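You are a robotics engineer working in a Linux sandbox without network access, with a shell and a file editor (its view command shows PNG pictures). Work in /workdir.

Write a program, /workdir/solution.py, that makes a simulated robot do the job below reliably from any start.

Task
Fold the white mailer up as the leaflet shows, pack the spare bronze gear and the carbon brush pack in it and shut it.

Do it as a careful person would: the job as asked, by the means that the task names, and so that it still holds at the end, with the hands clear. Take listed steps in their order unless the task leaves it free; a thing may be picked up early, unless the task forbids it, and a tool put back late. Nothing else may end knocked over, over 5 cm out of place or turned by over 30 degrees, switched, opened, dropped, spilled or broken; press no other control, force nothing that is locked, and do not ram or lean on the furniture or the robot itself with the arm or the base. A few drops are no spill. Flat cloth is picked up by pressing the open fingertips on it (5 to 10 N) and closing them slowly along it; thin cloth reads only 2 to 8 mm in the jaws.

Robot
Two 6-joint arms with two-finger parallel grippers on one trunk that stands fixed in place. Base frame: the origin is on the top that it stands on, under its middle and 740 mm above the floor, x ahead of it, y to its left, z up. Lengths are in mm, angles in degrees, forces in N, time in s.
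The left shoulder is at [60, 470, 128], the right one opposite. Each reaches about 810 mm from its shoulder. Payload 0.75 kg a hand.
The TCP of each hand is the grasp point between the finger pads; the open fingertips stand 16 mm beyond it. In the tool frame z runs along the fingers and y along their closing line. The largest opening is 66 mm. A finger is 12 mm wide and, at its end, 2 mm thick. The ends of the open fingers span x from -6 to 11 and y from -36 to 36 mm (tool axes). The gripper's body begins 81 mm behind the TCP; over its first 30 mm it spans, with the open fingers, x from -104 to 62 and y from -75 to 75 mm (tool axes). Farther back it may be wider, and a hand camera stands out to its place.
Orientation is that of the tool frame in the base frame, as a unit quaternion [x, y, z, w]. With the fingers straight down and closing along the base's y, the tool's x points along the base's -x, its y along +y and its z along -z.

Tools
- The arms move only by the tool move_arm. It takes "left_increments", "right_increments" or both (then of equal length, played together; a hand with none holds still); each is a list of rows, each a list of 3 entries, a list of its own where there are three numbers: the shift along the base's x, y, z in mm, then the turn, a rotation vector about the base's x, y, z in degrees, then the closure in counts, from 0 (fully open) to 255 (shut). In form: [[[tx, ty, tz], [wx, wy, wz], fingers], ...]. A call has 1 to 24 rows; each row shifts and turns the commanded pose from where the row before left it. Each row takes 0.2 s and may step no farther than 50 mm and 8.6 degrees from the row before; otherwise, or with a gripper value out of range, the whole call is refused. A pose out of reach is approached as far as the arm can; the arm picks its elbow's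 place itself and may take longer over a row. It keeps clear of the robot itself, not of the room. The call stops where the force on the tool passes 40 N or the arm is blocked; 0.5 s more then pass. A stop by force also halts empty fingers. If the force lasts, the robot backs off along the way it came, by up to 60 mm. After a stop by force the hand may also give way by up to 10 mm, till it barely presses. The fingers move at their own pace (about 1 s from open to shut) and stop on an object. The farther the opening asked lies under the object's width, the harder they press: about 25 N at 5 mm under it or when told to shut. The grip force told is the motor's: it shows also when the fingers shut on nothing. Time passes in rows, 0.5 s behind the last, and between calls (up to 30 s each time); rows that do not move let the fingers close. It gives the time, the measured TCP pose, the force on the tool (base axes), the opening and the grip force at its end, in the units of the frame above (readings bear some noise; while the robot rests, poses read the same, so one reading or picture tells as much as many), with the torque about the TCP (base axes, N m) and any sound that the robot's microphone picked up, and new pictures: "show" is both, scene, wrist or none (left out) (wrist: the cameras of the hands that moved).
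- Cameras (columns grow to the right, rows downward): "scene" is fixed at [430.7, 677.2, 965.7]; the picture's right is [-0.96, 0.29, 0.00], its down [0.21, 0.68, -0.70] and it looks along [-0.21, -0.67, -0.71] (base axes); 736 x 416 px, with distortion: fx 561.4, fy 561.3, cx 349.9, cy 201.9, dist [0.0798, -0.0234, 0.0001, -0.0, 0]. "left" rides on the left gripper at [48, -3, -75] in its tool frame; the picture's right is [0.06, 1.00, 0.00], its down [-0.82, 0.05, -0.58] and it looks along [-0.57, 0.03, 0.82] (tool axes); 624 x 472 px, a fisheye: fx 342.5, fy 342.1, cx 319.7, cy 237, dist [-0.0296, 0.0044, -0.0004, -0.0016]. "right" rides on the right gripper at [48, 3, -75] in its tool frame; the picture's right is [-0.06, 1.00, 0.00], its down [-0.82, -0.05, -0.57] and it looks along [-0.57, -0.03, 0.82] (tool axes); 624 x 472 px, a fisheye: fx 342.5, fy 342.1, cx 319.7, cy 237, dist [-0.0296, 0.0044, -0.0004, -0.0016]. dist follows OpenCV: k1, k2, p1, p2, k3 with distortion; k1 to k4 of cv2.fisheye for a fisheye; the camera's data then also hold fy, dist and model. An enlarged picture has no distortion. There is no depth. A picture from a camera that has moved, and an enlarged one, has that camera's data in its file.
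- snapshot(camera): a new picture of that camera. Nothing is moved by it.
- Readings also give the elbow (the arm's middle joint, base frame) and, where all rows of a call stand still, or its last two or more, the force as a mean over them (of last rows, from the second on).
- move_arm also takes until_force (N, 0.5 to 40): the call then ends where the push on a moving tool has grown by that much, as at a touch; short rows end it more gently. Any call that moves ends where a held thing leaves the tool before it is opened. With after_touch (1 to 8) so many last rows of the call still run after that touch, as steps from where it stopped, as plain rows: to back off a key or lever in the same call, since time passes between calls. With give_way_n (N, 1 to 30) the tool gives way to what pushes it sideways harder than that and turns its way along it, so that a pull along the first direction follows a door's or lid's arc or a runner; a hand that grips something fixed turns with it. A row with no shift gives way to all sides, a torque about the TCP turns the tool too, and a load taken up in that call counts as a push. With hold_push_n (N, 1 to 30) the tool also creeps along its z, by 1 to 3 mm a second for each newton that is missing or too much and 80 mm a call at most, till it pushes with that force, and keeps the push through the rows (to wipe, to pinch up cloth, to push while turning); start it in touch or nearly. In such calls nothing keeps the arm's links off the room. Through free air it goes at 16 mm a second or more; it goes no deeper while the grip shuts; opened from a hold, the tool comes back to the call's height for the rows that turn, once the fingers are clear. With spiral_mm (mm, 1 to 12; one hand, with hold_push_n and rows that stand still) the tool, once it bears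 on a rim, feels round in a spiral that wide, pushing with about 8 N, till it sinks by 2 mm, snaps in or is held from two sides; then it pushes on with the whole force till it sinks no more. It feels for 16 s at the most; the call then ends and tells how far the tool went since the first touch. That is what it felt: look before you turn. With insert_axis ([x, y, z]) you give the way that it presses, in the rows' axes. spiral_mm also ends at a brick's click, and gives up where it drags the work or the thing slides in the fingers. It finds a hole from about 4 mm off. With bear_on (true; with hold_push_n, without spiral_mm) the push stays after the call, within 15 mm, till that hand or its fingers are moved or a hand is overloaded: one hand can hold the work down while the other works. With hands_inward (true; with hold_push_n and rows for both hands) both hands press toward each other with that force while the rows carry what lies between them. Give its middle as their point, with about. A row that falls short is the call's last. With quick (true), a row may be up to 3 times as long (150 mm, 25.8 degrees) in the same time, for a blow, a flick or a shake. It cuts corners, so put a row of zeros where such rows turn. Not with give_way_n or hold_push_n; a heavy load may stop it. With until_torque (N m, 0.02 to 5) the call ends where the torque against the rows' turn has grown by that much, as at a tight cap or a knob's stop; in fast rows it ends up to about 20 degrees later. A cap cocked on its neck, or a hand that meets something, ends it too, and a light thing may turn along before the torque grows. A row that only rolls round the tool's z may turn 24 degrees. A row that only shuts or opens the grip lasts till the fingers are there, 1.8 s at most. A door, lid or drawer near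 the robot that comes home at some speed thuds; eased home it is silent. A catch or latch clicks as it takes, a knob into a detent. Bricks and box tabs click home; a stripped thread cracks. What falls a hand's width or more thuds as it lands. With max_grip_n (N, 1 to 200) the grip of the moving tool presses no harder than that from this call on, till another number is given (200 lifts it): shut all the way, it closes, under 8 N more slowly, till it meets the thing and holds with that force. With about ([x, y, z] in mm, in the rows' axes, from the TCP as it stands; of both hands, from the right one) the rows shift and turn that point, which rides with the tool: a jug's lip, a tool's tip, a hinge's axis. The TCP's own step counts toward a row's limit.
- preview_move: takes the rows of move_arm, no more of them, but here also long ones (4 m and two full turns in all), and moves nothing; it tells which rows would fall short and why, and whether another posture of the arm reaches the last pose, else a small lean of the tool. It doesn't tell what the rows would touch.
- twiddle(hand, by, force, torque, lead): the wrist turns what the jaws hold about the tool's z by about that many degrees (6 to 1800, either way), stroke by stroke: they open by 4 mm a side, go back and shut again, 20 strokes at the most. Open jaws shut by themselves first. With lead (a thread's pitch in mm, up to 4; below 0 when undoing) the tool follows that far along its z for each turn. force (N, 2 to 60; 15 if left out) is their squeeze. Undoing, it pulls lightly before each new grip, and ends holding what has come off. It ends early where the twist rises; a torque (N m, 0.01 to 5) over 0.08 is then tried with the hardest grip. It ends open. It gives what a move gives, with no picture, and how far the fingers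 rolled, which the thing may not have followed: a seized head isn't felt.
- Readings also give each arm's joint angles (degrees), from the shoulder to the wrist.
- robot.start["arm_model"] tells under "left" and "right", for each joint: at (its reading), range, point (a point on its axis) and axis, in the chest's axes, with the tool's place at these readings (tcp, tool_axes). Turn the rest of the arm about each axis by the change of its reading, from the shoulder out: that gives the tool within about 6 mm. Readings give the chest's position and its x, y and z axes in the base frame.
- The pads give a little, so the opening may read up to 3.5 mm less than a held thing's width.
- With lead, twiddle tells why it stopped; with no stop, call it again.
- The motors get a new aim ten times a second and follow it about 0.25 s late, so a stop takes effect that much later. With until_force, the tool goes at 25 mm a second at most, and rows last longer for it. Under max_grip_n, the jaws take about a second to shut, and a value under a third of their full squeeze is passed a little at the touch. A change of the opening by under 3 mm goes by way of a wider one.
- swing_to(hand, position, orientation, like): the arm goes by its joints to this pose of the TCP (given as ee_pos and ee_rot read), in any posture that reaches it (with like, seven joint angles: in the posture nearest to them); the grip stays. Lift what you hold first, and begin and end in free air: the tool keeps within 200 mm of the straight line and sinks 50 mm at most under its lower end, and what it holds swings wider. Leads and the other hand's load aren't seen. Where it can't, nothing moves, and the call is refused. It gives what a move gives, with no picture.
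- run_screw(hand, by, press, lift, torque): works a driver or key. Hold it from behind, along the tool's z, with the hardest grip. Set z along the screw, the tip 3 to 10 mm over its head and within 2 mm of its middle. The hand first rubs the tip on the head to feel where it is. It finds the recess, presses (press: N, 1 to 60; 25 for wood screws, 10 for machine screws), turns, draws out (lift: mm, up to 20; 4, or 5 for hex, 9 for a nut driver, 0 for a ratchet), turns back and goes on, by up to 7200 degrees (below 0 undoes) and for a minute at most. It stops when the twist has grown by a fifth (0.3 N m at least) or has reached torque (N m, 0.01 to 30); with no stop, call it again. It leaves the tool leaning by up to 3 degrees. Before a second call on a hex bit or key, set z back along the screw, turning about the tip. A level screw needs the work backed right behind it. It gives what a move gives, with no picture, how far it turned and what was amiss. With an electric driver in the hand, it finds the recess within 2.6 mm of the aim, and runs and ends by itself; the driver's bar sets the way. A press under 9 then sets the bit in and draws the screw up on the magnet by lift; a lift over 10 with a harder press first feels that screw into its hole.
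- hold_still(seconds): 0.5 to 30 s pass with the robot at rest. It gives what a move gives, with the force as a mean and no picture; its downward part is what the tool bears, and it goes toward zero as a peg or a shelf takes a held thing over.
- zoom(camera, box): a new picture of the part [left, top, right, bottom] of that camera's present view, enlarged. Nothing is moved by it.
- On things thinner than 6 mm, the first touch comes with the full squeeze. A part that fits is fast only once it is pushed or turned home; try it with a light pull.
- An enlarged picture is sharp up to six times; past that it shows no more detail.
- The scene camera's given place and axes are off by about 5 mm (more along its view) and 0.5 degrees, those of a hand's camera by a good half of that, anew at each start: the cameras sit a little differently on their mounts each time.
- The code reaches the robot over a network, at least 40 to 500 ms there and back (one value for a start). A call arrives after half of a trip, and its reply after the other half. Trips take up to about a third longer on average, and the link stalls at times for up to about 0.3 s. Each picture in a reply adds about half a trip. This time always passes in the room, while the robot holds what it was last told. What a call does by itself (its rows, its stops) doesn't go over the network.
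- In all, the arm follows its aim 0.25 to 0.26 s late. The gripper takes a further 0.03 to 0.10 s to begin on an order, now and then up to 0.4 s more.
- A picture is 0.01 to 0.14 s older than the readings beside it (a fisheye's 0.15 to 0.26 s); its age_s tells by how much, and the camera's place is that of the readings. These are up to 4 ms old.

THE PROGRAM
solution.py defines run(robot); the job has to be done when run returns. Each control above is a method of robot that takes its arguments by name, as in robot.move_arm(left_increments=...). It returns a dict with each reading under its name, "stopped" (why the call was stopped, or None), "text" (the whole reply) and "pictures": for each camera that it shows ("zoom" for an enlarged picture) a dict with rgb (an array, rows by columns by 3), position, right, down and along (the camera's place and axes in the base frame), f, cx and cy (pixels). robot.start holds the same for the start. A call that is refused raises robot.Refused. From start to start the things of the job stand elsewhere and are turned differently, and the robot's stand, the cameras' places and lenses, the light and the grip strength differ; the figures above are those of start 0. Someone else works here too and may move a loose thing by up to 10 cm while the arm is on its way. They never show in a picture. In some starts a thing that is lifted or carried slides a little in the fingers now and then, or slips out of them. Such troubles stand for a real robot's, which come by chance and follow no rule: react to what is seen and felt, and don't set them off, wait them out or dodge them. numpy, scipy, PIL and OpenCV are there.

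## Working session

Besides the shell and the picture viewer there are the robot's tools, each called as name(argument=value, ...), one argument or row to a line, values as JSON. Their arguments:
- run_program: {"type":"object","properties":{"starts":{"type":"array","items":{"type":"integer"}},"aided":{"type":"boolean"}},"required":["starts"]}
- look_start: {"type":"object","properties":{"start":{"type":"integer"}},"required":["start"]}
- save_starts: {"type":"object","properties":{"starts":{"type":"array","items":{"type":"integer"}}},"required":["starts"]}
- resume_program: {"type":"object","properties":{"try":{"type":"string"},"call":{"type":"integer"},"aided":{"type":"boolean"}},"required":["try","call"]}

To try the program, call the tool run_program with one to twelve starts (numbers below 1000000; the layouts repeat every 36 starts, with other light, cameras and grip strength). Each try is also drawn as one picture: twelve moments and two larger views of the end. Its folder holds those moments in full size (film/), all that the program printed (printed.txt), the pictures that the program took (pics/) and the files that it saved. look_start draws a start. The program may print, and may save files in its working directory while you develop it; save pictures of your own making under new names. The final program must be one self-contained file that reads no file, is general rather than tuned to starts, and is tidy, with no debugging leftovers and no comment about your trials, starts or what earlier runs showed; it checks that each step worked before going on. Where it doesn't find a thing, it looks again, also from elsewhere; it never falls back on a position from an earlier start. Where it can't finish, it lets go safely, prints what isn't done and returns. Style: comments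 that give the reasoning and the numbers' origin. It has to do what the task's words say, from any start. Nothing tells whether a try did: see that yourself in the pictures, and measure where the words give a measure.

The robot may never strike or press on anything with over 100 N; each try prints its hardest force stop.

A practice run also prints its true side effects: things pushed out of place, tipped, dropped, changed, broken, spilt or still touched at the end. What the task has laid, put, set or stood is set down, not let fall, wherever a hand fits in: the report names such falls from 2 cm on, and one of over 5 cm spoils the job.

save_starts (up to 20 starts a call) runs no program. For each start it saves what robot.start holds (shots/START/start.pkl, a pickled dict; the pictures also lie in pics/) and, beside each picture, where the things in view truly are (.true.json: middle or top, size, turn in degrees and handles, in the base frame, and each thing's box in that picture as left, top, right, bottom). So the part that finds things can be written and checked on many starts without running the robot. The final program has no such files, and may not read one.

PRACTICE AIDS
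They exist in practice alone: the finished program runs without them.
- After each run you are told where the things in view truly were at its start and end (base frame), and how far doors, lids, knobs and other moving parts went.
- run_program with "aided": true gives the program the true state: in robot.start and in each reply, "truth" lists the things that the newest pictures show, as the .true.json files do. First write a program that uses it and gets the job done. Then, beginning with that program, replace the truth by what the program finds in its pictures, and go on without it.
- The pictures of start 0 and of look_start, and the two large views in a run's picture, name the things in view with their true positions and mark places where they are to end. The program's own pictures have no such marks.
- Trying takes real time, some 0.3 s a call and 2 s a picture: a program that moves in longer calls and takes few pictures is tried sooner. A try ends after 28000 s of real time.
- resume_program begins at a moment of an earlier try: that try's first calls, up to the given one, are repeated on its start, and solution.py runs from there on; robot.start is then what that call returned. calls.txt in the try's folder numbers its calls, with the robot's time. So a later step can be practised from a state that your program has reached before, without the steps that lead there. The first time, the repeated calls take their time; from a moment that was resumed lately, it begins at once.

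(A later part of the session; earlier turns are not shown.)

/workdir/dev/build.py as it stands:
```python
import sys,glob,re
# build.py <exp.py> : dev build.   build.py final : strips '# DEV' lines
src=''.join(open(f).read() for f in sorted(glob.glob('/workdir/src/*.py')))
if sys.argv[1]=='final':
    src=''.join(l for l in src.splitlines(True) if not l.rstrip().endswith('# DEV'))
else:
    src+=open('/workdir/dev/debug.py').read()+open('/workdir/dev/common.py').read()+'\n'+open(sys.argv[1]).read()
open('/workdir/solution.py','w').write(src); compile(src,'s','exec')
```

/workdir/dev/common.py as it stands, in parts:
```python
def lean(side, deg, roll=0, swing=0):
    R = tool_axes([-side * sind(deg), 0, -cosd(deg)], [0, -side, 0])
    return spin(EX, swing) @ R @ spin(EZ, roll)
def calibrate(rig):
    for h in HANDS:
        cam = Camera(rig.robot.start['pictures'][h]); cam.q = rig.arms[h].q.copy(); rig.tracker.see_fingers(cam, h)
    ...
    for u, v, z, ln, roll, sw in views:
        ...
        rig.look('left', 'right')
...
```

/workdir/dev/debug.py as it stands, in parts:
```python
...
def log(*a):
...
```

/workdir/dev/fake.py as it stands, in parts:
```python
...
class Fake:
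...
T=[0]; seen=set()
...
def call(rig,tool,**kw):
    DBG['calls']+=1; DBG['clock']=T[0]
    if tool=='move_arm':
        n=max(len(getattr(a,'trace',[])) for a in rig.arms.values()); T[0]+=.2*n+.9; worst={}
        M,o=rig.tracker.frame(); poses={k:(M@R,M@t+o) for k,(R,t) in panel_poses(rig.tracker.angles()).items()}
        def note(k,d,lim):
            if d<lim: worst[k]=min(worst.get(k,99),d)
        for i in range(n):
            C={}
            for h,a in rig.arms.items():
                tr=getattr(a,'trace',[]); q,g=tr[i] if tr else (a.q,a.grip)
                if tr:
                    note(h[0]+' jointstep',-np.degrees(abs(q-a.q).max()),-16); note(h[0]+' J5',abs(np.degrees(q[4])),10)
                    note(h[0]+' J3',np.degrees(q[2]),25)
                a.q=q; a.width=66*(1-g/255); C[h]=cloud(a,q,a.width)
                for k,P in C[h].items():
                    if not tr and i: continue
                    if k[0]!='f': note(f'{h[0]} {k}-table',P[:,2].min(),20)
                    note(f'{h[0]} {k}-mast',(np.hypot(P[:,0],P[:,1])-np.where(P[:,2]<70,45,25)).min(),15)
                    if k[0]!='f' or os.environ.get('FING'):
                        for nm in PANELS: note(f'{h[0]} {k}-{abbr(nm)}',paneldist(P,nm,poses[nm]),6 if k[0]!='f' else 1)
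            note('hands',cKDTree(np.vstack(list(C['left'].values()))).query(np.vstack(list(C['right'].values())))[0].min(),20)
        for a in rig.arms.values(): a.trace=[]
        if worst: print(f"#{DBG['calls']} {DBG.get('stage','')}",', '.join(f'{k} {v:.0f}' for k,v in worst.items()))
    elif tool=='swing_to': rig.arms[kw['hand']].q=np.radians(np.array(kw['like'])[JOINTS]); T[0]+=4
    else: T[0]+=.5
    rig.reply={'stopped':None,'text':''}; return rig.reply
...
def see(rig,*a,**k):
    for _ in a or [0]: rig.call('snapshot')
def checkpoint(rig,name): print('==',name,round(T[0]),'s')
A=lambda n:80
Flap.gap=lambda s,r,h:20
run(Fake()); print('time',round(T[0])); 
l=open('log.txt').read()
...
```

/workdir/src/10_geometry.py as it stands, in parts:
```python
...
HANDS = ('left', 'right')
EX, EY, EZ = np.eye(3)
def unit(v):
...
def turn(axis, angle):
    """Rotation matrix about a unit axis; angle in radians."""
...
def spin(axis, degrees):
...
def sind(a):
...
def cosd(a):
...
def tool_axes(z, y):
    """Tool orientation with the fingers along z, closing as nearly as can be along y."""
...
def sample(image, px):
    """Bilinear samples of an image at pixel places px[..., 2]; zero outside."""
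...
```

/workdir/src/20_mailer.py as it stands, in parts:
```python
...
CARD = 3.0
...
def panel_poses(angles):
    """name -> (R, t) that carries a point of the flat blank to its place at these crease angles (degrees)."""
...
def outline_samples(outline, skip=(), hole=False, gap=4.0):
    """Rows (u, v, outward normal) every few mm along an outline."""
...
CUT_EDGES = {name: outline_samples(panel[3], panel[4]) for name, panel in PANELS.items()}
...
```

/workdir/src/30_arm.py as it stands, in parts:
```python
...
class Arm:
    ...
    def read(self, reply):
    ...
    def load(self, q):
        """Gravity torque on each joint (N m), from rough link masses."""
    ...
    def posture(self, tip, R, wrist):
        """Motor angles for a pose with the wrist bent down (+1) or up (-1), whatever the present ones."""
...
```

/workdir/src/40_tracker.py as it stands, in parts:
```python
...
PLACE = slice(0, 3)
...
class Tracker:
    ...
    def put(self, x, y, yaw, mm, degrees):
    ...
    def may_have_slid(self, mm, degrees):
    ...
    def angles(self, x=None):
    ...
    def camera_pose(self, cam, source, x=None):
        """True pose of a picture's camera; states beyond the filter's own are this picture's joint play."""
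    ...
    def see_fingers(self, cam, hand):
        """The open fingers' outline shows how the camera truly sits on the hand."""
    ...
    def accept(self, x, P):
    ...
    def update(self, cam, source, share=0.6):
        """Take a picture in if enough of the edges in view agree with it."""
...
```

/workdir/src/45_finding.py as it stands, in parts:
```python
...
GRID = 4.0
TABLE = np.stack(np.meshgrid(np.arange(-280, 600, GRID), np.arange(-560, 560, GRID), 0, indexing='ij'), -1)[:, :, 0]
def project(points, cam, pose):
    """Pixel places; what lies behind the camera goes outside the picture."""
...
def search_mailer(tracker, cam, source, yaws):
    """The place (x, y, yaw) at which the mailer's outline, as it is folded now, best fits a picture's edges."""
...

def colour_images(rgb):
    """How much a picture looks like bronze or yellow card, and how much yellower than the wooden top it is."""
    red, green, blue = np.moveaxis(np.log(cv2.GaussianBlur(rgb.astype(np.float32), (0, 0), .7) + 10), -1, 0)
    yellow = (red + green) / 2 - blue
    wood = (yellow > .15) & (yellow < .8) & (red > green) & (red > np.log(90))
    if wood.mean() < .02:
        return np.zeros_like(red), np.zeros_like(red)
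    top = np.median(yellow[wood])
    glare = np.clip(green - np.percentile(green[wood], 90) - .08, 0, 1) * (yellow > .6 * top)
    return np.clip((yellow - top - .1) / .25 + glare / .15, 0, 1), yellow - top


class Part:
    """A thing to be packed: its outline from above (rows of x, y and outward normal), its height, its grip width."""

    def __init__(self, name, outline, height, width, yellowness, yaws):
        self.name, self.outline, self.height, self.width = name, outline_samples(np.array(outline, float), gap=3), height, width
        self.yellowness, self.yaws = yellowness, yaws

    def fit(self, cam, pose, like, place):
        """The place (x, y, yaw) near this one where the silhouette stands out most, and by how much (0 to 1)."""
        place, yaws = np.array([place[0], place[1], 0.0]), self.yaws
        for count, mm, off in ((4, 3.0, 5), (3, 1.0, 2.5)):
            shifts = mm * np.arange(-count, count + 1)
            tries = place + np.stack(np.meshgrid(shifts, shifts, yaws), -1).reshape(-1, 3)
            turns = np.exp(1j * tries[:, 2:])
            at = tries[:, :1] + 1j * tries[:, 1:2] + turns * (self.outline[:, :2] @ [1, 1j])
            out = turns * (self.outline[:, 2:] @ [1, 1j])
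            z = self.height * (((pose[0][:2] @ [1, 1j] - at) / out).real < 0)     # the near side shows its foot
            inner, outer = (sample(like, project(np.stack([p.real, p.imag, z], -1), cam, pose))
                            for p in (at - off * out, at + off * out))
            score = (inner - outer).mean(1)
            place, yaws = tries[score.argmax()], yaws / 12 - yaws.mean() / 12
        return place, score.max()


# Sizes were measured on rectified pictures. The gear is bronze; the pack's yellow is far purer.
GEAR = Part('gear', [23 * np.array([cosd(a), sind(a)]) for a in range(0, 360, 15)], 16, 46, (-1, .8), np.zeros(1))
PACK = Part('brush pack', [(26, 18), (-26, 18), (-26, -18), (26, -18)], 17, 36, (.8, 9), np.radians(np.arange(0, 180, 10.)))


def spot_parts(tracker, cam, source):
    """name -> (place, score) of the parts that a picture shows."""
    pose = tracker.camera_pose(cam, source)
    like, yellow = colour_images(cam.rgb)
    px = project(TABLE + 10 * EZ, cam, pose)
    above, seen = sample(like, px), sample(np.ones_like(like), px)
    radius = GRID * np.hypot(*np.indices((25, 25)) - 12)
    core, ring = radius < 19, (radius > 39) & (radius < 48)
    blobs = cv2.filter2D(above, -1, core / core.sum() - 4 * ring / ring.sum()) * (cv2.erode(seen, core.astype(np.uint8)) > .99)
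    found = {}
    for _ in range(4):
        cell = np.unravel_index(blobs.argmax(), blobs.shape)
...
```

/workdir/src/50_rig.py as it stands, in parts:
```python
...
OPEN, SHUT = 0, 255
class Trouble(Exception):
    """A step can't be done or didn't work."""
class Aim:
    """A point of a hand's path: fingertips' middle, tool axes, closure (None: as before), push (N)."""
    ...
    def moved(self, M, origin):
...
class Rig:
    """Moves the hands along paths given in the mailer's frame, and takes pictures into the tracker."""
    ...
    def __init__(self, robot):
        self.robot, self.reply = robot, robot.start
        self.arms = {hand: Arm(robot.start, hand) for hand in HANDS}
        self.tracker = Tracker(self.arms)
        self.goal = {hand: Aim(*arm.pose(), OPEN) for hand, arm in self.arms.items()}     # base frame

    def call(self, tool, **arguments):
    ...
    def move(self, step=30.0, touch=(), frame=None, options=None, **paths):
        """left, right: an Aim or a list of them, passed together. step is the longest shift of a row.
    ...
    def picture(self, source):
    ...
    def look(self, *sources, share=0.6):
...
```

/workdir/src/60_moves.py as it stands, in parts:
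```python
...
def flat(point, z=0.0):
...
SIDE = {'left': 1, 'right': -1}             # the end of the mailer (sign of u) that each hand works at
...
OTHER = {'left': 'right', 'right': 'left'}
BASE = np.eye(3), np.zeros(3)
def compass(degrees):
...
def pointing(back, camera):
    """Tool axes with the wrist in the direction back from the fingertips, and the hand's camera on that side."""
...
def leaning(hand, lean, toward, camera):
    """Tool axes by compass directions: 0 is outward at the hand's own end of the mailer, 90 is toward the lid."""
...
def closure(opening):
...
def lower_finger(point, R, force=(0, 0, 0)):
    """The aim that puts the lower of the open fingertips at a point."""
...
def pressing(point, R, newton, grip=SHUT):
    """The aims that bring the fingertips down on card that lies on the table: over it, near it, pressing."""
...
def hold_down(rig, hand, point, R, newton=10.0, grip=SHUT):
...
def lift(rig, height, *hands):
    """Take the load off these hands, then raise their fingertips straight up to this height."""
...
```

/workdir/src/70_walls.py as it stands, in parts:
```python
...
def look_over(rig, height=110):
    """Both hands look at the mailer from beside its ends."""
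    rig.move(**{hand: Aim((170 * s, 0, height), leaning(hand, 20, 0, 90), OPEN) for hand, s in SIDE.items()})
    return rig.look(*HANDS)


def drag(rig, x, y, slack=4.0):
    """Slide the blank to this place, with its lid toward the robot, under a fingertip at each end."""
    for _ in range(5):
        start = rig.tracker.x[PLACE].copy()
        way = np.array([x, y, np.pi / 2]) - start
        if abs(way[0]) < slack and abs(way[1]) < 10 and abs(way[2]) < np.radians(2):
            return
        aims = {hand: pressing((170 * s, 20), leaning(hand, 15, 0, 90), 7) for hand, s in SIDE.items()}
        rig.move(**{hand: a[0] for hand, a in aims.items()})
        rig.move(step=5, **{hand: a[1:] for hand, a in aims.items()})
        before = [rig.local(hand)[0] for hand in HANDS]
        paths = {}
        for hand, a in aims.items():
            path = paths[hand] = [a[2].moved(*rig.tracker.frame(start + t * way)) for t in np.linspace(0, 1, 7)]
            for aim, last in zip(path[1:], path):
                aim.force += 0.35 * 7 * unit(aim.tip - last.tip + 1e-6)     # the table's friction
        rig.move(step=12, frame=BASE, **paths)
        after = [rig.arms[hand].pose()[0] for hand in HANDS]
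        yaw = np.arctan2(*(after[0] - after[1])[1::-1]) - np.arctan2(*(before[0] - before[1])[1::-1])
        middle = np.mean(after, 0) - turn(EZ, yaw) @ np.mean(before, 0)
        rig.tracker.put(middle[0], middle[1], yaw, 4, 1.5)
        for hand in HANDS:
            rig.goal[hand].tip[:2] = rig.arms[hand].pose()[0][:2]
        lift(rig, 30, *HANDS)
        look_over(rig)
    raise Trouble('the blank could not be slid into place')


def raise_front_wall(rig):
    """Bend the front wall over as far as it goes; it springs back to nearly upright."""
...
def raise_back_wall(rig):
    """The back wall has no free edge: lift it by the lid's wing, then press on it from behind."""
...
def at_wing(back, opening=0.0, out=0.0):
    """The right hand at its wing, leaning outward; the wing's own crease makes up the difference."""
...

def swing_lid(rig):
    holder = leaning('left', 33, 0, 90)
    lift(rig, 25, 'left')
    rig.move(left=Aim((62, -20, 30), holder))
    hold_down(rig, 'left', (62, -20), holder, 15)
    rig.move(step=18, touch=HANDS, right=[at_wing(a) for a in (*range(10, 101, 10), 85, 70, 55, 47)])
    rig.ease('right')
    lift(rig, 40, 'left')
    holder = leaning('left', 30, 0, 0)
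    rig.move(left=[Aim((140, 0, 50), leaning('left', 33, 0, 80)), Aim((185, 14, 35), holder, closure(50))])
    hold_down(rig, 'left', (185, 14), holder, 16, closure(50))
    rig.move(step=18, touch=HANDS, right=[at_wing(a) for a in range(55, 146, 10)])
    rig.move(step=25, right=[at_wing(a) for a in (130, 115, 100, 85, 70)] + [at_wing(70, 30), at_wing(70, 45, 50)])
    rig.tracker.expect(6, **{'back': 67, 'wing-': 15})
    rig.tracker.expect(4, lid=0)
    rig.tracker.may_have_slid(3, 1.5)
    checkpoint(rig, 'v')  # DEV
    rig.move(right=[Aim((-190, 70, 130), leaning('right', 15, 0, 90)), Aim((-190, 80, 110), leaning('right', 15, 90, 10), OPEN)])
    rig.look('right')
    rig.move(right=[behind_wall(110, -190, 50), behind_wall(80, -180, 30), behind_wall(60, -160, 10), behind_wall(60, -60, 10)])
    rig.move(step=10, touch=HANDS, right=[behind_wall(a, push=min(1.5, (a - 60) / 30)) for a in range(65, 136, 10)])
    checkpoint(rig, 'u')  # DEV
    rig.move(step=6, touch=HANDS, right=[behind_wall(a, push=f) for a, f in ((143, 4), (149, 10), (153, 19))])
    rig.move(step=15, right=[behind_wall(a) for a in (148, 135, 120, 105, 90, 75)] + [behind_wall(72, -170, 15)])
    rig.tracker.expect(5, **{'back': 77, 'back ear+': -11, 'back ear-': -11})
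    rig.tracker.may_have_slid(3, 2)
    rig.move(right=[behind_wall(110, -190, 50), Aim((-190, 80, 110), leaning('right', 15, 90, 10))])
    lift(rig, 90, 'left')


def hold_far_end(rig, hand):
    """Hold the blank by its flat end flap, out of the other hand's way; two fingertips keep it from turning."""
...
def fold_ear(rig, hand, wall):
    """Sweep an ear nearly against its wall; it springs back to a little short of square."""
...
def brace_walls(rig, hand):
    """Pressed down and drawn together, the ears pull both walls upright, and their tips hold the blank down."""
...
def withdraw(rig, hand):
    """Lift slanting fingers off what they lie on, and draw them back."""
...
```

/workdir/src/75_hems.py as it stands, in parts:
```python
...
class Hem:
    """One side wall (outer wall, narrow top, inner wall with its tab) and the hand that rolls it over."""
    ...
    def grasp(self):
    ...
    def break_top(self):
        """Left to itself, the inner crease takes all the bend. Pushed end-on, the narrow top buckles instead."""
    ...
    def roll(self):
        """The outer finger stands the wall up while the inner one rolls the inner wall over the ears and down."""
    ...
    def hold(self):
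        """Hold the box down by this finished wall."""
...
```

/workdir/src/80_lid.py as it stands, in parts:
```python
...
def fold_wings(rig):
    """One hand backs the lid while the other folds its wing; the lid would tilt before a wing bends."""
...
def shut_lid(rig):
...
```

```bash
cd /workdir; python3 - <<'E'
s=open('src/45_finding.py').read()
i=s.index('class Part')
s=s[:i]+'''class Part:
    """A thing to be packed: its outline from above, its height, the width it is gripped by, its place in the box."""

    def __init__(self, name, outline, height, width, yaws, berth):
        self.name, self.outline = name, outline_samples(np.array(outline, float), gap=3)
        self.height, self.width, self.yaws, self.berth = height, width, np.radians(yaws), berth

    def fit(self, cam, pose, like, place):
        """The place (x, y, yaw) near this one where the silhouette stands out most, and by how much (0 to 1)."""
        place, yaws = np.array([place[0], place[1], 0.0]), self.yaws
        for count, mm, off in ((4, 3.0, 5), (3, 1.0, 2.5)):
            shifts = mm * np.arange(-count, count + 1)
            tries = place + np.stack(np.meshgrid(shifts, shifts, yaws), -1).reshape(-1, 3)
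            turns = np.exp(1j * tries[:, 2:])
            at = tries[:, :1] + 1j * tries[:, 1:2] + turns * (self.outline[:, :2] @ [1, 1j])
            out = turns * (self.outline[:, 2:] @ [1, 1j])
            z = self.height * (((pose[0][:2] @ [1, 1j] - at) / out).real < 0)     # the near side shows its foot
            inner, outer = (sample(like, project(np.stack([p.real, p.imag, z], -1), cam, pose))
                            for p in (at - off * out, at + off * out))
            score = (inner - outer).mean(1)
            place, yaws = tries[score.argmax()], (yaws - yaws.mean()) / 12
        return place, score.max()


# Sizes were measured on rectified pictures (mm).
GEAR = Part('gear', [23 * np.array([cosd(a), sind(a)]) for a in range(0, 360, 15)], 16, 46, [0], 27)
PACK = Part('brush pack', [(26, 18), (-26, 18), (-26, -18), (26, -18)], 17, 35, range(0, 180, 10), -27)
PARTS = (GEAR, PACK)


def spot_parts(tracker, cam, source):
    """name -> (place, score) of the parts that a picture shows. A blob is the part whose shape fits it better."""
    pose, like = tracker.camera_pose(cam, source), yellowness(cam.rgb)
    px = project(TABLE + 10 * EZ, cam, pose)
    radius = GRID * np.hypot(*np.indices((25, 25)) - 12)
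    core, ring = radius < 19, (radius > 39) & (radius < 48)
    blobs = cv2.filter2D(sample(like, px), -1, core / core.sum() - 2.5 * ring / ring.sum()) * (TABLE[..., 0] < 440)
    found = {}
    for _ in range(6):
        cell = np.unravel_index(blobs.argmax(), blobs.shape)
        if blobs[cell] < .4:
            break
        blobs[np.linalg.norm(TABLE - TABLE[cell], axis=-1) < 40] = 0
        place, score, name = max((part.fit(cam, pose, like, TABLE[cell]) + (part.name,) for part in PARTS), key=lambda f: f[1])
        if score > found.get(name, (None, .47))[1]:         # a yellow stripe on the floor scores about 0.4
            found[name] = place, score
    log('   spot', source, *[f'{n} {p[0] * [1, 1, 57.3]} {p[1]:.2f}' for n, p in found.items()])  # DEV
    return found
'''
s=s.replace('''def colour_images(rgb):
    """How much a picture looks like bronze or yellow card, and how much yellower than the wooden top it is."""''','''def yellowness(rgb):
    """1 where a picture is clearly yellower than the wooden top, or glares as bronze does; 0 on the top itself."""''')
s=s.replace("return np.zeros_like(red), np.zeros_like(red)","return np.zeros_like(red)").replace("+ glare / .15, 0, 1), yellow - top","+ glare / .15, 0, 1)")
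open('src/45_finding.py','w').write(s)

s=open('src/70_walls.py').read()
s=s.replace('''def swing_lid(rig):
    holder = leaning('left', 33, 0, 90)
    lift(rig, 25, 'left')
    rig.move(left=Aim((62, -20, 30), holder))
    hold_down(rig, 'left', (62, -20), holder, 15)
    rig.move(step=18, touch=HANDS, right=[at_wing(a) for a in (*range(10, 101, 10), 85, 70, 55, 47)])''','''def swing_lid(rig):
    holder = leaning('left', 35, -35, 90)
    lift(rig, 25, 'left')
    rig.move(left=Aim((62, 10, 30), holder))
    hold_down(rig, 'left', (62, 10), holder, 15)
    rig.move(step=18, touch=HANDS, right=[at_wing(a) for a in (*range(10, 91, 10), 75, 60, 50, 43)])''')
s=s.replace('''    rig.move(**{hand: Aim((170 * s, 0, height), leaning(hand, 20, 0, 90), OPEN) for hand, s in SIDE.items()})
    return rig.look(*HANDS)''','''    rig.move(**{hand: Aim((170 * s, 0, height), leaning(hand, 20, 0, 90), OPEN) for hand, s in SIDE.items()})
    locate(rig, *HANDS)''')
open('src/70_walls.py','w').write(s)

s=open('src/50_rig.py').read()
s=s.replace('''        self.tracker = Tracker(self.arms)
''','''        self.tracker = Tracker(self.arms)
        self.places = {}                    # where the loose parts were last seen: name -> x, y, yaw
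''')
open('src/50_rig.py','w').write(s)
E
cat > src/62_looking.py <<'E'


# ---------------------------------------------------------------- looking about
def search(rig, cam, source, yaws):
    """Look for the mailer all over a picture; what was known stays if it isn't found there."""
    tracker = rig.tracker
    known = tracker.x.copy(), tracker.P.copy()
    tracker.put(*search_mailer(tracker, cam, source, yaws), 14, 2.5)
    if tracker.update(cam, source):
        return True
    tracker.accept(*known)
    return False


def locate(rig, *sources):
    """Bring the mailer's place up to date. It may have slid farther than reckoned, or someone may have moved it."""
    if any(rig.look(*sources)):
        return
    for source in ('scene', *sources):
        cam = rig.picture(source)
        rig.tracker.may_have_slid(6, 2)
        if rig.tracker.update(cam, source) or search(rig, cam, source, rig.tracker.x[2] + np.radians(np.arange(-45, 46, 3))):
            rig.look(*sources)
            return
    raise Trouble('the mailer is not to be seen')


def overlooking(hand, x=220, y=265):
    """High over the hand's own side of the table, with its camera looking straight down (base frame)."""
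    return Aim((x, SIDE[hand] * y, 235), pointing(spin(EY, 25) @ EZ, -EX), OPEN)


def note_parts(rig, cam, source):
    """Remember the parts that a picture shows well. The scene camera is far off, so its word only fills gaps."""
    for name, (place, score) in spot_parts(rig.tracker, cam, source).items():
        if name not in rig.places if source == 'scene' else score > .7:
            rig.places[name] = place


def find_blank(rig):
    """Find the flat blank with the arms drawn aside; where that fails, look from other places."""
    yaws = np.radians(np.arange(0, 360, 3.0))
    for x, y in ((220, 265), (300, 400), (200, 150)):
        rig.move(frame=BASE, **{hand: overlooking(hand, x, y) for hand in HANDS})
        if any(search(rig, rig.picture(source), source, yaws) for source in ('scene', *HANDS)):
            return
    raise Trouble('the mailer is not to be seen')


def calibrate(rig):
    """The readings are off by degrees. Views of the blank from postures like those of the work show by how much."""
    x, y = rig.tracker.x[:2]
    frame = turn(EZ, np.pi / 2), np.array([max(x, 200), min(y, 100), 0])
    for i, (u, v, z, lean, toward, camera) in enumerate(((115, 10, 150, 0, 0, 0), (120, -20, 110, 25, 0, 70), (130, 20, 100, 30, 0, -70),
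                                                         (115, -60, 90, 25, -55, 0), (160, 0, 70, 25, 0, 0))):
        rig.move(frame=frame, **{hand: Aim((u * s, v, z), leaning(hand, lean, toward, camera), OPEN) for hand, s in SIDE.items()})
        for hand in HANDS:
            cam = rig.picture(hand)
            if i in (0, 4):
                rig.tracker.see_fingers(cam, hand)
            rig.tracker.update(cam, hand)
    for h in HANDS:  # DEV
        c = rig.arms[h].calibration; log(h, np.degrees(c[:10]), c[10:13], np.degrees(c[13:]))  # DEV
E
cat > src/65_items.py <<'E'


# ---------------------------------------------------------------- the gear and the brush pack
# The hand's outermost points, from the fingertips' middle: cameras, rail, fingers, wrist (tool axes).
HAND_POINTS = np.array([(62, 0, -85), (-110, 0, -110), (0, 76, -87), (0, -76, -87), (0, 55, -45), (0, -55, -45),
                        (0, 38, -5), (0, -38, -5), (0, 0, -200)], float)
GRIP_HEIGHT, CARRY_HEIGHT = 6.0, 32.0       # of the fingertips; carried low, a part that slips has no way to fall
PARKING = ((250, -335), (165, -320), (255, -425), (60, -300), (-10, -300))      # beside the work, before the right arm


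def gripping(across):
    """Tool axes for a thing on the table, closing along this direction. Leaning 12 degrees away from the small
    camera keeps that camera off the standing lid."""
    across = unit(across)
    return spin(across, 12) @ tool_axes(-EZ, across)


def mailer_points(tracker, x=None):
    M, origin = tracker.frame(x)
    return np.vstack([np.c_[CUT_EDGES[name][::3, :2], np.zeros(len(CUT_EDGES[name][::3]))] @ (M @ R).T + M @ t + origin
                      for name, (R, t) in panel_poses(tracker.angles(x)).items()])


def room(rig, part, tip, R):
    """How far the open right hand stays from the mast, the leaflet, its own arm's foot, the mailer and the other part."""
    p = tip + HAND_POINTS @ R.T
    card = mailer_points(rig.tracker)
    gaps = [np.hypot(p[:, 0], p[:, 1]) - np.where(p[:, 2] < 110, 50, 30),
            np.maximum(p[:, 0] + 45 + .4 * p[:, 2], np.abs(p[:, 1]) - 260),
            np.linalg.norm((p - rig.arms['right'].points[0])[:, :2], axis=1) - 75,
            np.linalg.norm(p[:, None] - card[card[:, 2] > 10], axis=2).ravel()]
    gaps += [np.linalg.norm(p - flat(place, 8), axis=1) - 28 for name, place in rig.places.items() if name != part.name]
    return np.concatenate(gaps).min()


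def heading(rig, aim):
    """The way the right hand's camera points, counted from the way to its shoulder; the wrist can't pass 175."""
    to_shoulder = rig.arms['right'].points[0] - aim.tip
    return np.angle((aim.R[:2, 0] @ [1, 1j]) / (to_shoulder[:2] @ [1, 1j]))


def travel(rig, aim, step=30.0):
    """Take the upright right hand to an aim of the base frame, turning the way round that its wrist allows."""
    now, middle = rig.goal['right'], rig.goal['right'].toward(aim, .5)
    middle.R = turn(EZ, (heading(rig, now) + heading(rig, aim)) / 2 - heading(rig, middle)) @ middle.R
    return rig.move(step, frame=BASE, right=[middle, aim])


def best_grip(rig, part, tip, ways):
    """Of these closing directions, the tool axes with the most room and the least twist of the wrist."""
    def merit(R):
        twist = abs(np.degrees(heading(rig, Aim(tip, R))))
        if twist > 150 or rig.arms['right'].posture(tip, R, 1) is None:
            return -1e3
        return min(room(rig, part, tip, R), 25) - twist / 30
    return max((gripping(compass(way)) for way in ways), key=merit)


def seek(rig, part):
    """Look for a part from above, from more than one place: the fingers hide some of each view."""
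    rig.places.pop(part.name, None)
    lift(rig, 235, 'right')
    for x, y in ((220, 265), (130, 220), (290, 330), (290, 120)):
        travel(rig, overlooking('right', x, y))
        note_parts(rig, rig.picture('right'), 'right')
        if part.name in rig.places:
            return
    note_parts(rig, rig.picture('scene'), 'scene')
    if part.name not in rig.places:
        raise Trouble(f'the {part.name} is not to be seen')


def pick(rig, part):
    """Take a part up. It is looked at again from just above, as someone may have moved it meanwhile."""
    for _ in range(8):
        if part.name not in rig.places:
            seek(rig, part)
        place = rig.places.pop(part.name)
        ways = np.degrees(place[2]) + np.array([90, -90]) if part is PACK else range(0, 360, 20)
        R = best_grip(rig, part, flat(place, GRIP_HEIGHT), ways)
        travel(rig, Aim(flat(place, 75), R, OPEN))
        note_parts(rig, rig.picture('right'), 'right')
        seen = rig.places.get(part.name)
        if seen is None or np.linalg.norm((seen - place)[:2]) > 15 or abs(np.sin(seen[2] - place[2])) > .3:
            continue
        R = turn(EZ, np.arctan(np.tan(seen[2] - place[2]))) @ R
        rig.move(frame=BASE, right=Aim(flat(seen, 32), R))
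        if rig.move(frame=BASE, step=8, right=Aim(flat(seen, GRIP_HEIGHT), R)) and abs(rig.grip('right', SHUT) - part.width) < 6:
            rig.carrying = True
            if rig.move(frame=BASE, step=12, right=Aim(flat(seen, CARRY_HEIGHT), R)) and holds(rig, part):
                del rig.places[part.name]
                return
        rig.carrying = False
        rig.grip('right', OPEN)
        lift(rig, 75, 'right')
    raise Trouble(f'the {part.name} could not be picked up')


def holds(rig, part):
    return abs(rig.arms['right'].width - part.width) < 8


def set_down(rig, part, height, opening):
    """Lower what the right hand carries until it stands on something at this height, and let go."""
    goal = rig.goal['right']
    rig.move(frame=BASE, step=15, right=Aim(flat(goal.tip, height + GRIP_HEIGHT + 10), goal.R))
    rig.move(frame=BASE, step=4, touch=HANDS, right=Aim(flat(goal.tip, height + GRIP_HEIGHT - 1), goal.R))
    rig.carrying = False
    rig.grip('right', closure(opening))


def clear_away(rig, places):
    """Put the parts aside that lie where the blank will pass, on its way through these places (x, y, yaw)."""
    x, swept = rig.tracker.x.copy(), []
    for a, b in zip([x[PLACE].copy()] + places, places):
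        for t in np.linspace(0, 1, 6):
            x[PLACE] = a + t * (np.array(b) - a)
            swept.append(mailer_points(rig.tracker, x)[:, :2])

    def in_the_way(place):          # a part's own 30 mm, and 40 for a slanting finger at the blank's edge
        return np.linalg.norm(np.vstack(swept) - place[:2], axis=1).min() < 70

    rig.move(frame=BASE, left=overlooking('left'), right=overlooking('right'))
    note_parts(rig, rig.picture('right'), 'right')
    for part in PARTS:
        if part.name not in rig.places:
            seek(rig, part)
    for part in PARTS * 3:
        if part.name not in rig.places:
            seek(rig, part)
        if not in_the_way(rig.places[part.name]):
            continue
        pick(rig, part)
        spot = next(np.array(p, float) for p in PARKING if not in_the_way(p)
                    and all(np.linalg.norm(other[:2] - p) > 80 for other in rig.places.values()))
        R = best_grip(rig, part, flat(spot, GRIP_HEIGHT), range(0, 360, 20))
        if travel(rig, Aim(flat(spot, CARRY_HEIGHT), R), 22) and holds(rig, part):
            set_down(rig, part, 0, 66)
            rig.places[part.name] = np.array([*spot, np.arctan2(R[1, 1], R[0, 1]) + np.pi / 2 if part is PACK else 0])
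        rig.carrying = False
        lift(rig, 75, 'right')
        rig.grip('right', OPEN)


def in_box(rig, part):
    if part.name not in rig.places:
        return False
    M, origin = rig.tracker.frame()
    return np.all(np.abs(M.T @ (flat(rig.places[part.name]) - origin)) < (70, 45, 1))


def pack(rig, part):
    """Set a part down in its half of the box, and see that it lies there."""
    R, beside = gripping(EX), (-235, -25)
    for _ in range(4):
        pick(rig, part)
        there = travel(rig, Aim(flat(beside, CARRY_HEIGHT), R).moved(*rig.tracker.frame()), 22)
        if there and rig.move(step=22, right=[Aim((-170, -25, 60), R), Aim((-125, -25, 92), R), Aim((-60, -25, 92), R),
                                              Aim((part.berth, -2, 90), R)]) and holds(rig, part):
            set_down(rig, part, CARD, part.width + 9)
        rig.carrying = False
        lift(rig, 92, 'right')
        rig.move(right=Aim((0, -25, 100), R, OPEN))
        note_parts(rig, rig.picture('right'), 'right')
        rig.move(right=Aim(flat(beside, 100), R))
        if in_box(rig, part):
            return
    raise Trouble(f'the {part.name} could not be put into the box')
E
cat > src/90_job.py <<'E'


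# ---------------------------------------------------------------- the job
# The blank is worked on at three places (x, y, yaw) midway between the arms: where its front edge is surely on the
# table; where the lid can rise past the mast's foot (50 mm round the origin); where both arms reach all of the box.
FRONT_PLACE, BACK_PLACE, BOX_PLACE = (188, 5, np.pi / 2), (303, 5, np.pi / 2), (215, 5, np.pi / 2)


def get_ready(rig):
    find_blank(rig)
    if abs(rig.tracker.x[2] - np.pi / 2) > 1.2:
        raise Trouble('the blank lies the wrong way round')
    calibrate(rig)
    checkpoint(rig, 'cal')  # DEV
    clear_away(rig, [FRONT_PLACE, BACK_PLACE])
    look_over(rig)


def raise_walls(rig):
    drag(rig, *FRONT_PLACE[:2])
    checkpoint(rig, 'F')  # DEV
    raise_front_wall(rig)
    look_over(rig)
    checkpoint(rig, 'front')  # DEV
    drag(rig, *BACK_PLACE[:2])
    checkpoint(rig, 'B')  # DEV
    raise_back_wall(rig)
    look_over(rig)
    checkpoint(rig, 'back')  # DEV
    drag(rig, *BOX_PLACE[:2])


def fold_ears(rig):
    for hand in ('right', 'left'):
        other = OTHER[hand]
        hold_far_end(rig, other)
        for wall in ('back', 'front'):
            fold_ear(rig, hand, wall)
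        lift(rig, 40, other)
        look_in(rig)
        checkpoint(rig, 'ears_' + hand)  # DEV


def roll_side_walls(rig):
    rig.move(right=lower_finger((-207, -20, 50), leaning('right', 15, 0, 90)))
    for hand in ('right', 'left'):
        other, hem = OTHER[hand], Hem(rig, hand)
        if hand == 'right':
            brace_walls(rig, other)
        else:
            Hem(rig, other).hold()
        hem.grasp()
        hem.break_top()
        hem.roll()
        hem.latch()
        withdraw(rig, other)
        look_in(rig)
        checkpoint(rig, 'hem_' + hand)  # DEV


def pack_parts(rig):
    rig.move(left=Aim((215, -20, 95), leaning('left', 25, 0, 45)), right=Aim((-235, -25, 100), gripping(EX)))
    for part in PARTS:
        pack(rig, part)
    rig.tracker.may_have_slid(3, 1.5)
    look_in(rig)


def shut_box(rig):
    fold_wings(rig)
    rig.look(*HANDS)
    checkpoint(rig, 'wings')  # DEV
    shut_lid(rig)


STEPS = (('finding the things', get_ready), ('raising the front and back wall', raise_walls), ('folding the ears in', fold_ears),
         ('rolling the side walls over', roll_side_walls), ('packing', pack_parts), ('shutting the lid', shut_box))
E
python3 - <<'E'
s=open('/workdir/src/70_walls.py').read()
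s=s.replace('''def drag(rig''','''def look_in(rig):
    """Both hands look at the half-made box from its front corners."""
    rig.move(**{hand: Aim((160 * s, -20, 95), leaning(hand, 25, 0, 45), OPEN) for hand, s in SIDE.items()})
    locate(rig, *HANDS)


def drag(rig''')
open('/workdir/src/70_walls.py','w').write(s)
s=open('/workdir/dev/common.py').read()
s=s[s.index('def now'):]
open('/workdir/dev/common.py','w').write(s)
s=open('/workdir/dev/fake.py').read()
s=s.replace("run(Fake());",'''import json,glob
TR={}
for f in glob.glob(f'/workdir/shots/{int(sys.argv[1]) if len(sys.argv)>1 else 32}/pics/*.true.json'):
    for t in json.load(open(f))['things']: TR[t['name']]=np.array([*t['centre'][:2],np.radians(t['yaw'])])
TP={'gear':TR.get('spare bronze gear',np.array([180.,-180,0]))*[1,1,0],'brush pack':TR.get('carbon brush pack',np.array([60.,-180,0]))}
Rig.picture=lambda rig,s:rig.call('snapshot')
def search(rig,*a): rig.tracker.put(*TR['white mailer'],1,1); return True
Tracker.see_fingers=Tracker.update=lambda *a,**k:True
def spot_parts(*a): return {k:(v.copy(),1) for k,v in TP.items()}
_sd=set_down
def set_down(rig,part,h,o):
    _sd(rig,part,h,o); g=rig.goal['right']; TP[part.name]=np.array([*g.tip[:2],np.arctan2(g.R[1,1],g.R[0,1])+np.pi/2 if part is PACK else 0]); print('  set',part.name,np.round(g.tip))
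holds=lambda r,p:True
_g=Rig.grip
def grip(rig,h,c,*a,**k):
    _g(rig,h,c,*a,**k); return 40.5 if rig.goal[h].tip[2]<10 else 6
Rig.grip=grip
_l=Hem.latch
def latch(self):
    m=self.move
    def mv(*a,**k): m(*a,**k); self.rig.clicks=1
    self.move=mv; _l(self)
Hem.latch=latch
run(Fake());''').replace("def checkpoint(rig,name): print('==',name,round(T[0]),'s')","def checkpoint(rig,name): print('==',name,round(T[0]),'s') if len(name)>1 and not os.environ.get('Q') else 0")
open('/workdir/dev/fake.py','w').write(s)
E
cat > dev/full.py <<'E'
@guarded
def run(robot):
    rig = Rig(robot)
    for name, step in STEPS:
        log('##', name); step(rig); checkpoint(rig, step.__name__)
    see(rig, 'zoom', w=110)
E
python3 dev/build.py dev/full.py; time python3 dev/fake.py 32
```

```text
Traceback (most recent call last):
  File "/workdir/dev/fake.py", line 73, in <module>
    for t in json.load(open(f))['things']: TR[t['name']]=np.array([*t['centre'][:2],np.radians(t['yaw'])])
                                                                    ~^^^^^^^^^^
KeyError: 'centre'

real	0m0.771s
user	0m0.740s
sys	0m0.093s
```

```bash
cd /workdir; python3 - <<'E'
import json
for t in json.load(open('/workdir/shots/32/pics/000_scene.true.json'))['things']:
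    if 'centre' not in t: print(t)
E
sed -i "s/for t in json.load(open(f))\['things'\]: TR\[t\['name'\]\]=np.array(\[\*t\['centre'\]\[:2\]/for t in json.load(open(f))['things']: TR[t['name']]=np.array([*t.get('centre',(0,0))[:2]/" dev/fake.py; time python3 dev/fake.py 32
```

```text
{'name': 'white mailer inside', 'top': [243.0, 25.0, 3.0], 'size': [122.0, 71.0], 'yaw': 93.0}Traceback (most recent call last):
  File "/workdir/dev/fake.py", line 73, in <module>
    for t in json.load(open(f))['things']: TR[t['name']]=np.array([*t.get('centre',(0,0))[:2],np.radians(t['yaw'])])
                                                                                                         ~^^^^^^^
KeyError: 'yaw'

real	0m0.552s
user	0m0.692s
sys	0m0.056s
```

```bash
cd /workdir; sed -i "s/np.radians(t\['yaw'\])\])/np.radians(t.get('yaw',0))])/" dev/fake.py; time python3 dev/fake.py 32
```

```text
#1  l jointstep -17
#3  hands 5
#6  hands 10
== cal 26 s
== get_ready 34 s
== front 91 s
#70  r jointstep -18
#90  r rail-lid -1, r rail-flap -1, r rail-w- -1, r cam-w- -1, r d405-flap -1, r wrist-flap -1, r d405-lid -1, r wrist-lid -0, r wrist-w- -0
#91  r rail-lid -1, r rail-w- -1, r wrist-w- 5
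#92  r rail-lid -1, r rail-w- -1, r wrist-lid -0, r wrist-flap -1, r wrist-w- -0, r cam-w- -1, r d405-flap -1, r rail-flap -1, r d405-lid -1
== back 197 s
#100  r rail-w- 1, l rail-w+ -1
== raise_walls 208 s
#108  r jointstep -18
#109  r d405-w- 4
#110  r d405-w- 5
== ears_right 248 s
#123  l jointstep -21, l cam-table 18
#124  l cam-table 18
#125  l cam-table 19
#127  l rail-table 19
#128  l rail-table 19
#129  l rail-table 20
== ears_left 285 s
== fold_ears 285 s
#151  r jointstep -23
#159  hands 17
#163  r cam-w- 1
#164  r cam-w- 1
== hem_right 359 s
#190  l jointstep -23
== hem_left 431 s
== roll_side_walls 431 s
  set gear [217.  32.   8.]
#236  r d405-w- -1
  set brush pack [217. -22.   8.]
== pack_parts 494 s
== wings 552 s
#270  l jointstep -26
#278  r rail-flap -1
#280  r rail-flap -1
#283  l jointstep -23
== shut_box 585 s
time 585
real	0m18.037s
user	0m18.098s
sys	0m0.128s
```

```bash
cd /workdir; python3 - <<'E'
s=open('/workdir/src/65_items.py').read()
s=s.replace('''    def in_the_way(place):          # a part's own 30 mm, and 40 for a slanting finger at the blank's edge
        return np.linalg.norm(np.vstack(swept) - place[:2], axis=1).min() < 70
''','''    def in_the_way(place):          # 30 mm for the part, 40 for a slanting finger; the hand must later turn clear of the lid
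        return np.linalg.norm(np.vstack(swept) - place[:2], axis=1).min() < 70 or place[1] > -260
''')
open('/workdir/src/65_items.py','w').write(s)
s=open('/workdir/src/62_looking.py').read()
s=s.replace("((115, 10, 150, 0, 0, 0), (120, -20, 110, 25, 0, 70), (130, 20, 100, 30, 0, -70),","((135, 10, 150, 0, 0, 0), (120, -20, 110, 25, 0, 70), (130, 20, 100, 30, 0, -70),").replace("(115, -60, 90, 25, -55, 0)","(125, -60, 90, 25, -45, 0)")
open('/workdir/src/62_looking.py','w').write(s)
s=open('/workdir/dev/fake.py').read()
s=s.replace("                    if k[0]!='f' or os","""                    note(f'{h[0]} {k}-leaf',np.maximum(P[:,0]+50+.4*P[:,2],np.abs(P[:,1])-230).min(),5)
                    note(f'{h[0]} {k}-base',np.maximum(np.hypot(P[:,0]-60,np.abs(P[:,1])-470)-62,P[:,2]-180).min(),10)
                    if k[0]!='f' or os""")
open('/workdir/dev/fake.py','w').write(s)
E
cat > dev/open.py <<'E'
@guarded
def run(robot):
    rig = Rig(robot)
    get_ready(rig); checkpoint(rig, 'ready'); drag(rig, *FRONT_PLACE[:2]); checkpoint(rig, 'F'); see(rig, 'scene')
E
python3 dev/build.py dev/open.py; for s in $(seq 0 35); do echo "S$s $(Q=1 python3 dev/fake.py $s | grep -v '^  set' | sed 's/[lr] jointstep -1[0-9],\?//g' | grep -v '^#[0-9]* *$' | tr '\n' ' ' | cut -c1-330)"; done
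```

```text
S0 time 66 
S1 time 66 
S2 #1  r jointstep -20 #44  r cam-mast 14 #47  r cam-mast 7 #48  r cam-mast 7, r fm-mast 8, r rail-mast 13 #49  r rail-mast 13, r cam-mast 5, r fm-mast 8 time 88 
S3 #1  l jointstep -23 time 66 
S4 time 67 
S5 time 86 
S6 time 87 
S7 time 84 
S8 time 45 
S9 time 88 
S10 time 69 
S11 time 85 
S12 time 83 
S13 time 46 
S14 time 47 
S15 time 85 
S16 #44  l rail-base 7 time 87 
S17 time 67 
S18 time 84 
S19 time 88 
S20 time 86 
S21 #1  l jointstep -27 time 45 
S22 time 84 
S23 time 83 
S24 time 65 
S25 time 83 
S26 #44  r cam-mast 5 #47  r cam-mast -15, r wrist-mast 12, r fp-mast 9, r fm-mast 0 #48  r cam-mast -15, r wrist-mast 12, r fp-mast 3, r fm-mast -3 #49  r cam-mast -15, r wrist-mast 12, r fp-mast 3, r fm-mast -3 time 87 
S27 #20  r d405-mast -13 #22  r d405-mast -13 #23  r d405-mast -13 #25  r d405-mast -13 #26  r d405-mast 11 time 67 
S28 #1  l jointstep -25 EXC time 4 Traceback (most recent call last):   File "<string>", line 1781, in run   File "<string>", line 1792, in run   File "<string>", line 1638, in get_ready Trouble: the blank lies the wrong way round   
S29 time 84 
S30 time 84 
S31 #1  l jointstep -24 time 84 
S32 time 67 
S33 time 65 
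S34 time 85 
S35 time 47 
```

```bash
cd /workdir; python3 - <<'E'
def sub(f,*pairs):
    s=open('/workdir/src/'+f).read()
    for a,b in pairs:
        assert a in s,(f,a); s=s.replace(a,b)
    open('/workdir/src/'+f,'w').write(s)
sub('62_looking.py',('''    x, y = rig.tracker.x[:2]
    frame = turn(EZ, np.pi / 2), np.array([max(x, 200), min(y, 100), 0])
''','''    frame = squared_up(rig)
'''),('def calibrate(rig):','''def squared_up(rig):
    """The mailer's frame, turned square to the robot and kept off the mast: for poses that only look."""
    x, y = rig.tracker.x[:2]
    return turn(EZ, np.pi / 2), np.array([max(x, 185), min(y, 100), 0])


def calibrate(rig):'''))
sub('70_walls.py',("    rig.move(**{hand: Aim((170 * s, 0, height), leaning(hand, 20, 0, 90), OPEN) for hand, s in SIDE.items()})",
"    rig.move(frame=squared_up(rig), **{hand: Aim((170 * s, 0, height), leaning(hand, 20, 0, 90), OPEN) for hand, s in SIDE.items()})"),
("        aims = {hand: pressing((170 * s, 20), leaning(hand, 15, 0, 90), 7) for hand, s in SIDE.items()}\n",
'''        M, origin = rig.tracker.frame()
        aims = {}
        for hand, s in SIDE.items():            # on the end flap, or on the front ear where the mast is too near that
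            point = (170 * s, 20) if np.linalg.norm(origin + M @ (170 * s, 20, 0)) > 150 else (103 * s, -72)
            aims[hand] = pressing(point, leaning(hand, 15, 0, 90), 7)
'''))
sub('65_items.py',('''def best_grip(rig, part, tip, ways):
    """Of these closing directions, the tool axes with the most room and the least twist of the wrist."""
    def merit(R):
        twist''','''def best_grip(rig, part, tip, ways):
    """Of these closing directions, the tool axes with the most room and the least twist of the wrist."""
    def merit(R):
        twist'''),
("def pick(rig, part):","def pick(rig, part, lengthwise=False):"),
('''        ways = np.degrees(place[2]) + np.array([90, -90]) if part is PACK else range(0, 360, 20)
        R = best_grip(rig, part, flat(place, GRIP_HEIGHT), ways)
''','''        tip, yaw, width = flat(place, GRIP_HEIGHT), np.degrees(place[2]), part.width
        R = best_grip(rig, part, tip, (yaw + 90, yaw - 90) if part is PACK else range(0, 360, 20))
        if part is PACK and lengthwise and room(rig, part, tip, R) < 8:
            R, width = best_grip(rig, part, tip, (yaw, yaw + 180)), 51
'''),
("abs(rig.grip('right', SHUT) - part.width) < 6:\n            rig.carrying = True","abs(rig.grip('right', SHUT) - width) < 6:\n            rig.carrying = width"),
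("holds(rig, part)","holds(rig)"),("abs(rig.arms['right'].width - part.width) < 8","abs(rig.arms['right'].width - rig.carrying) < 8"),
("        pick(rig, part)\n        spot","        pick(rig, part, lengthwise=True)\n        spot"),
("            set_down(rig, part, 0, 66)\n            rig.places[part.name] = np.array([*spot, np.arctan2(R[1, 1], R[0, 1]) + np.pi / 2 if part is PACK else 0])",
 "            rig.places[part.name] = np.array([*spot, (np.arctan2(R[1, 1], R[0, 1]) + np.pi / 2 * (rig.carrying < 44)) * (part is PACK)])\n            set_down(rig, part, 0, 66)"))
E
sed -i 's/holds=lambda r,p:True/holds=lambda r:True/; s/return 40.5 if rig.goal\[h\].tip\[2\]<10 else 6/return (GW[0] if rig.goal[h].tip[2]<10 else 6)/; s/^_g=Rig.grip/_g=Rig.grip; GW=type("G",(),{"__getitem__":lambda s,i:sys._getframe(2).f_locals.get("width",6)})()/' dev/fake.py
python3 dev/build.py dev/open.py; for s in 2 16 19 26 27 6 35 34; do echo "S$s $(Q=1 python3 dev/fake.py $s | grep -v '^  set' | sed 's/[lr] jointstep -1[0-9],\?//g' | grep -v '^#[0-9]* *$' | tr '\n' ' ' | cut -c1-330)"; done
```

```text
S2 #1  r jointstep -20 time 88 
S16 #47  l jointstep -22 time 86 
S19 time 87 
S26 time 86 
S27 time 67 
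S6 time 87 
S35 time 47 
S34 time 85 
```

```bash
cd /workdir; cat dev/l.sh
```

```text
#!/bin/bash
# l.sh n : compact tail of the newest log
d=$(ls -td /workdir/runs/*/ | head -1); echo $d $(date +%T); tail -n ${1:-60} $d/log.txt | sed 's/ sd\[[^]]*\].*|/ |/' | grep -v '^#[0-9]* [0-9]*s/.*| $' | cut -c1-${2:-170}
```

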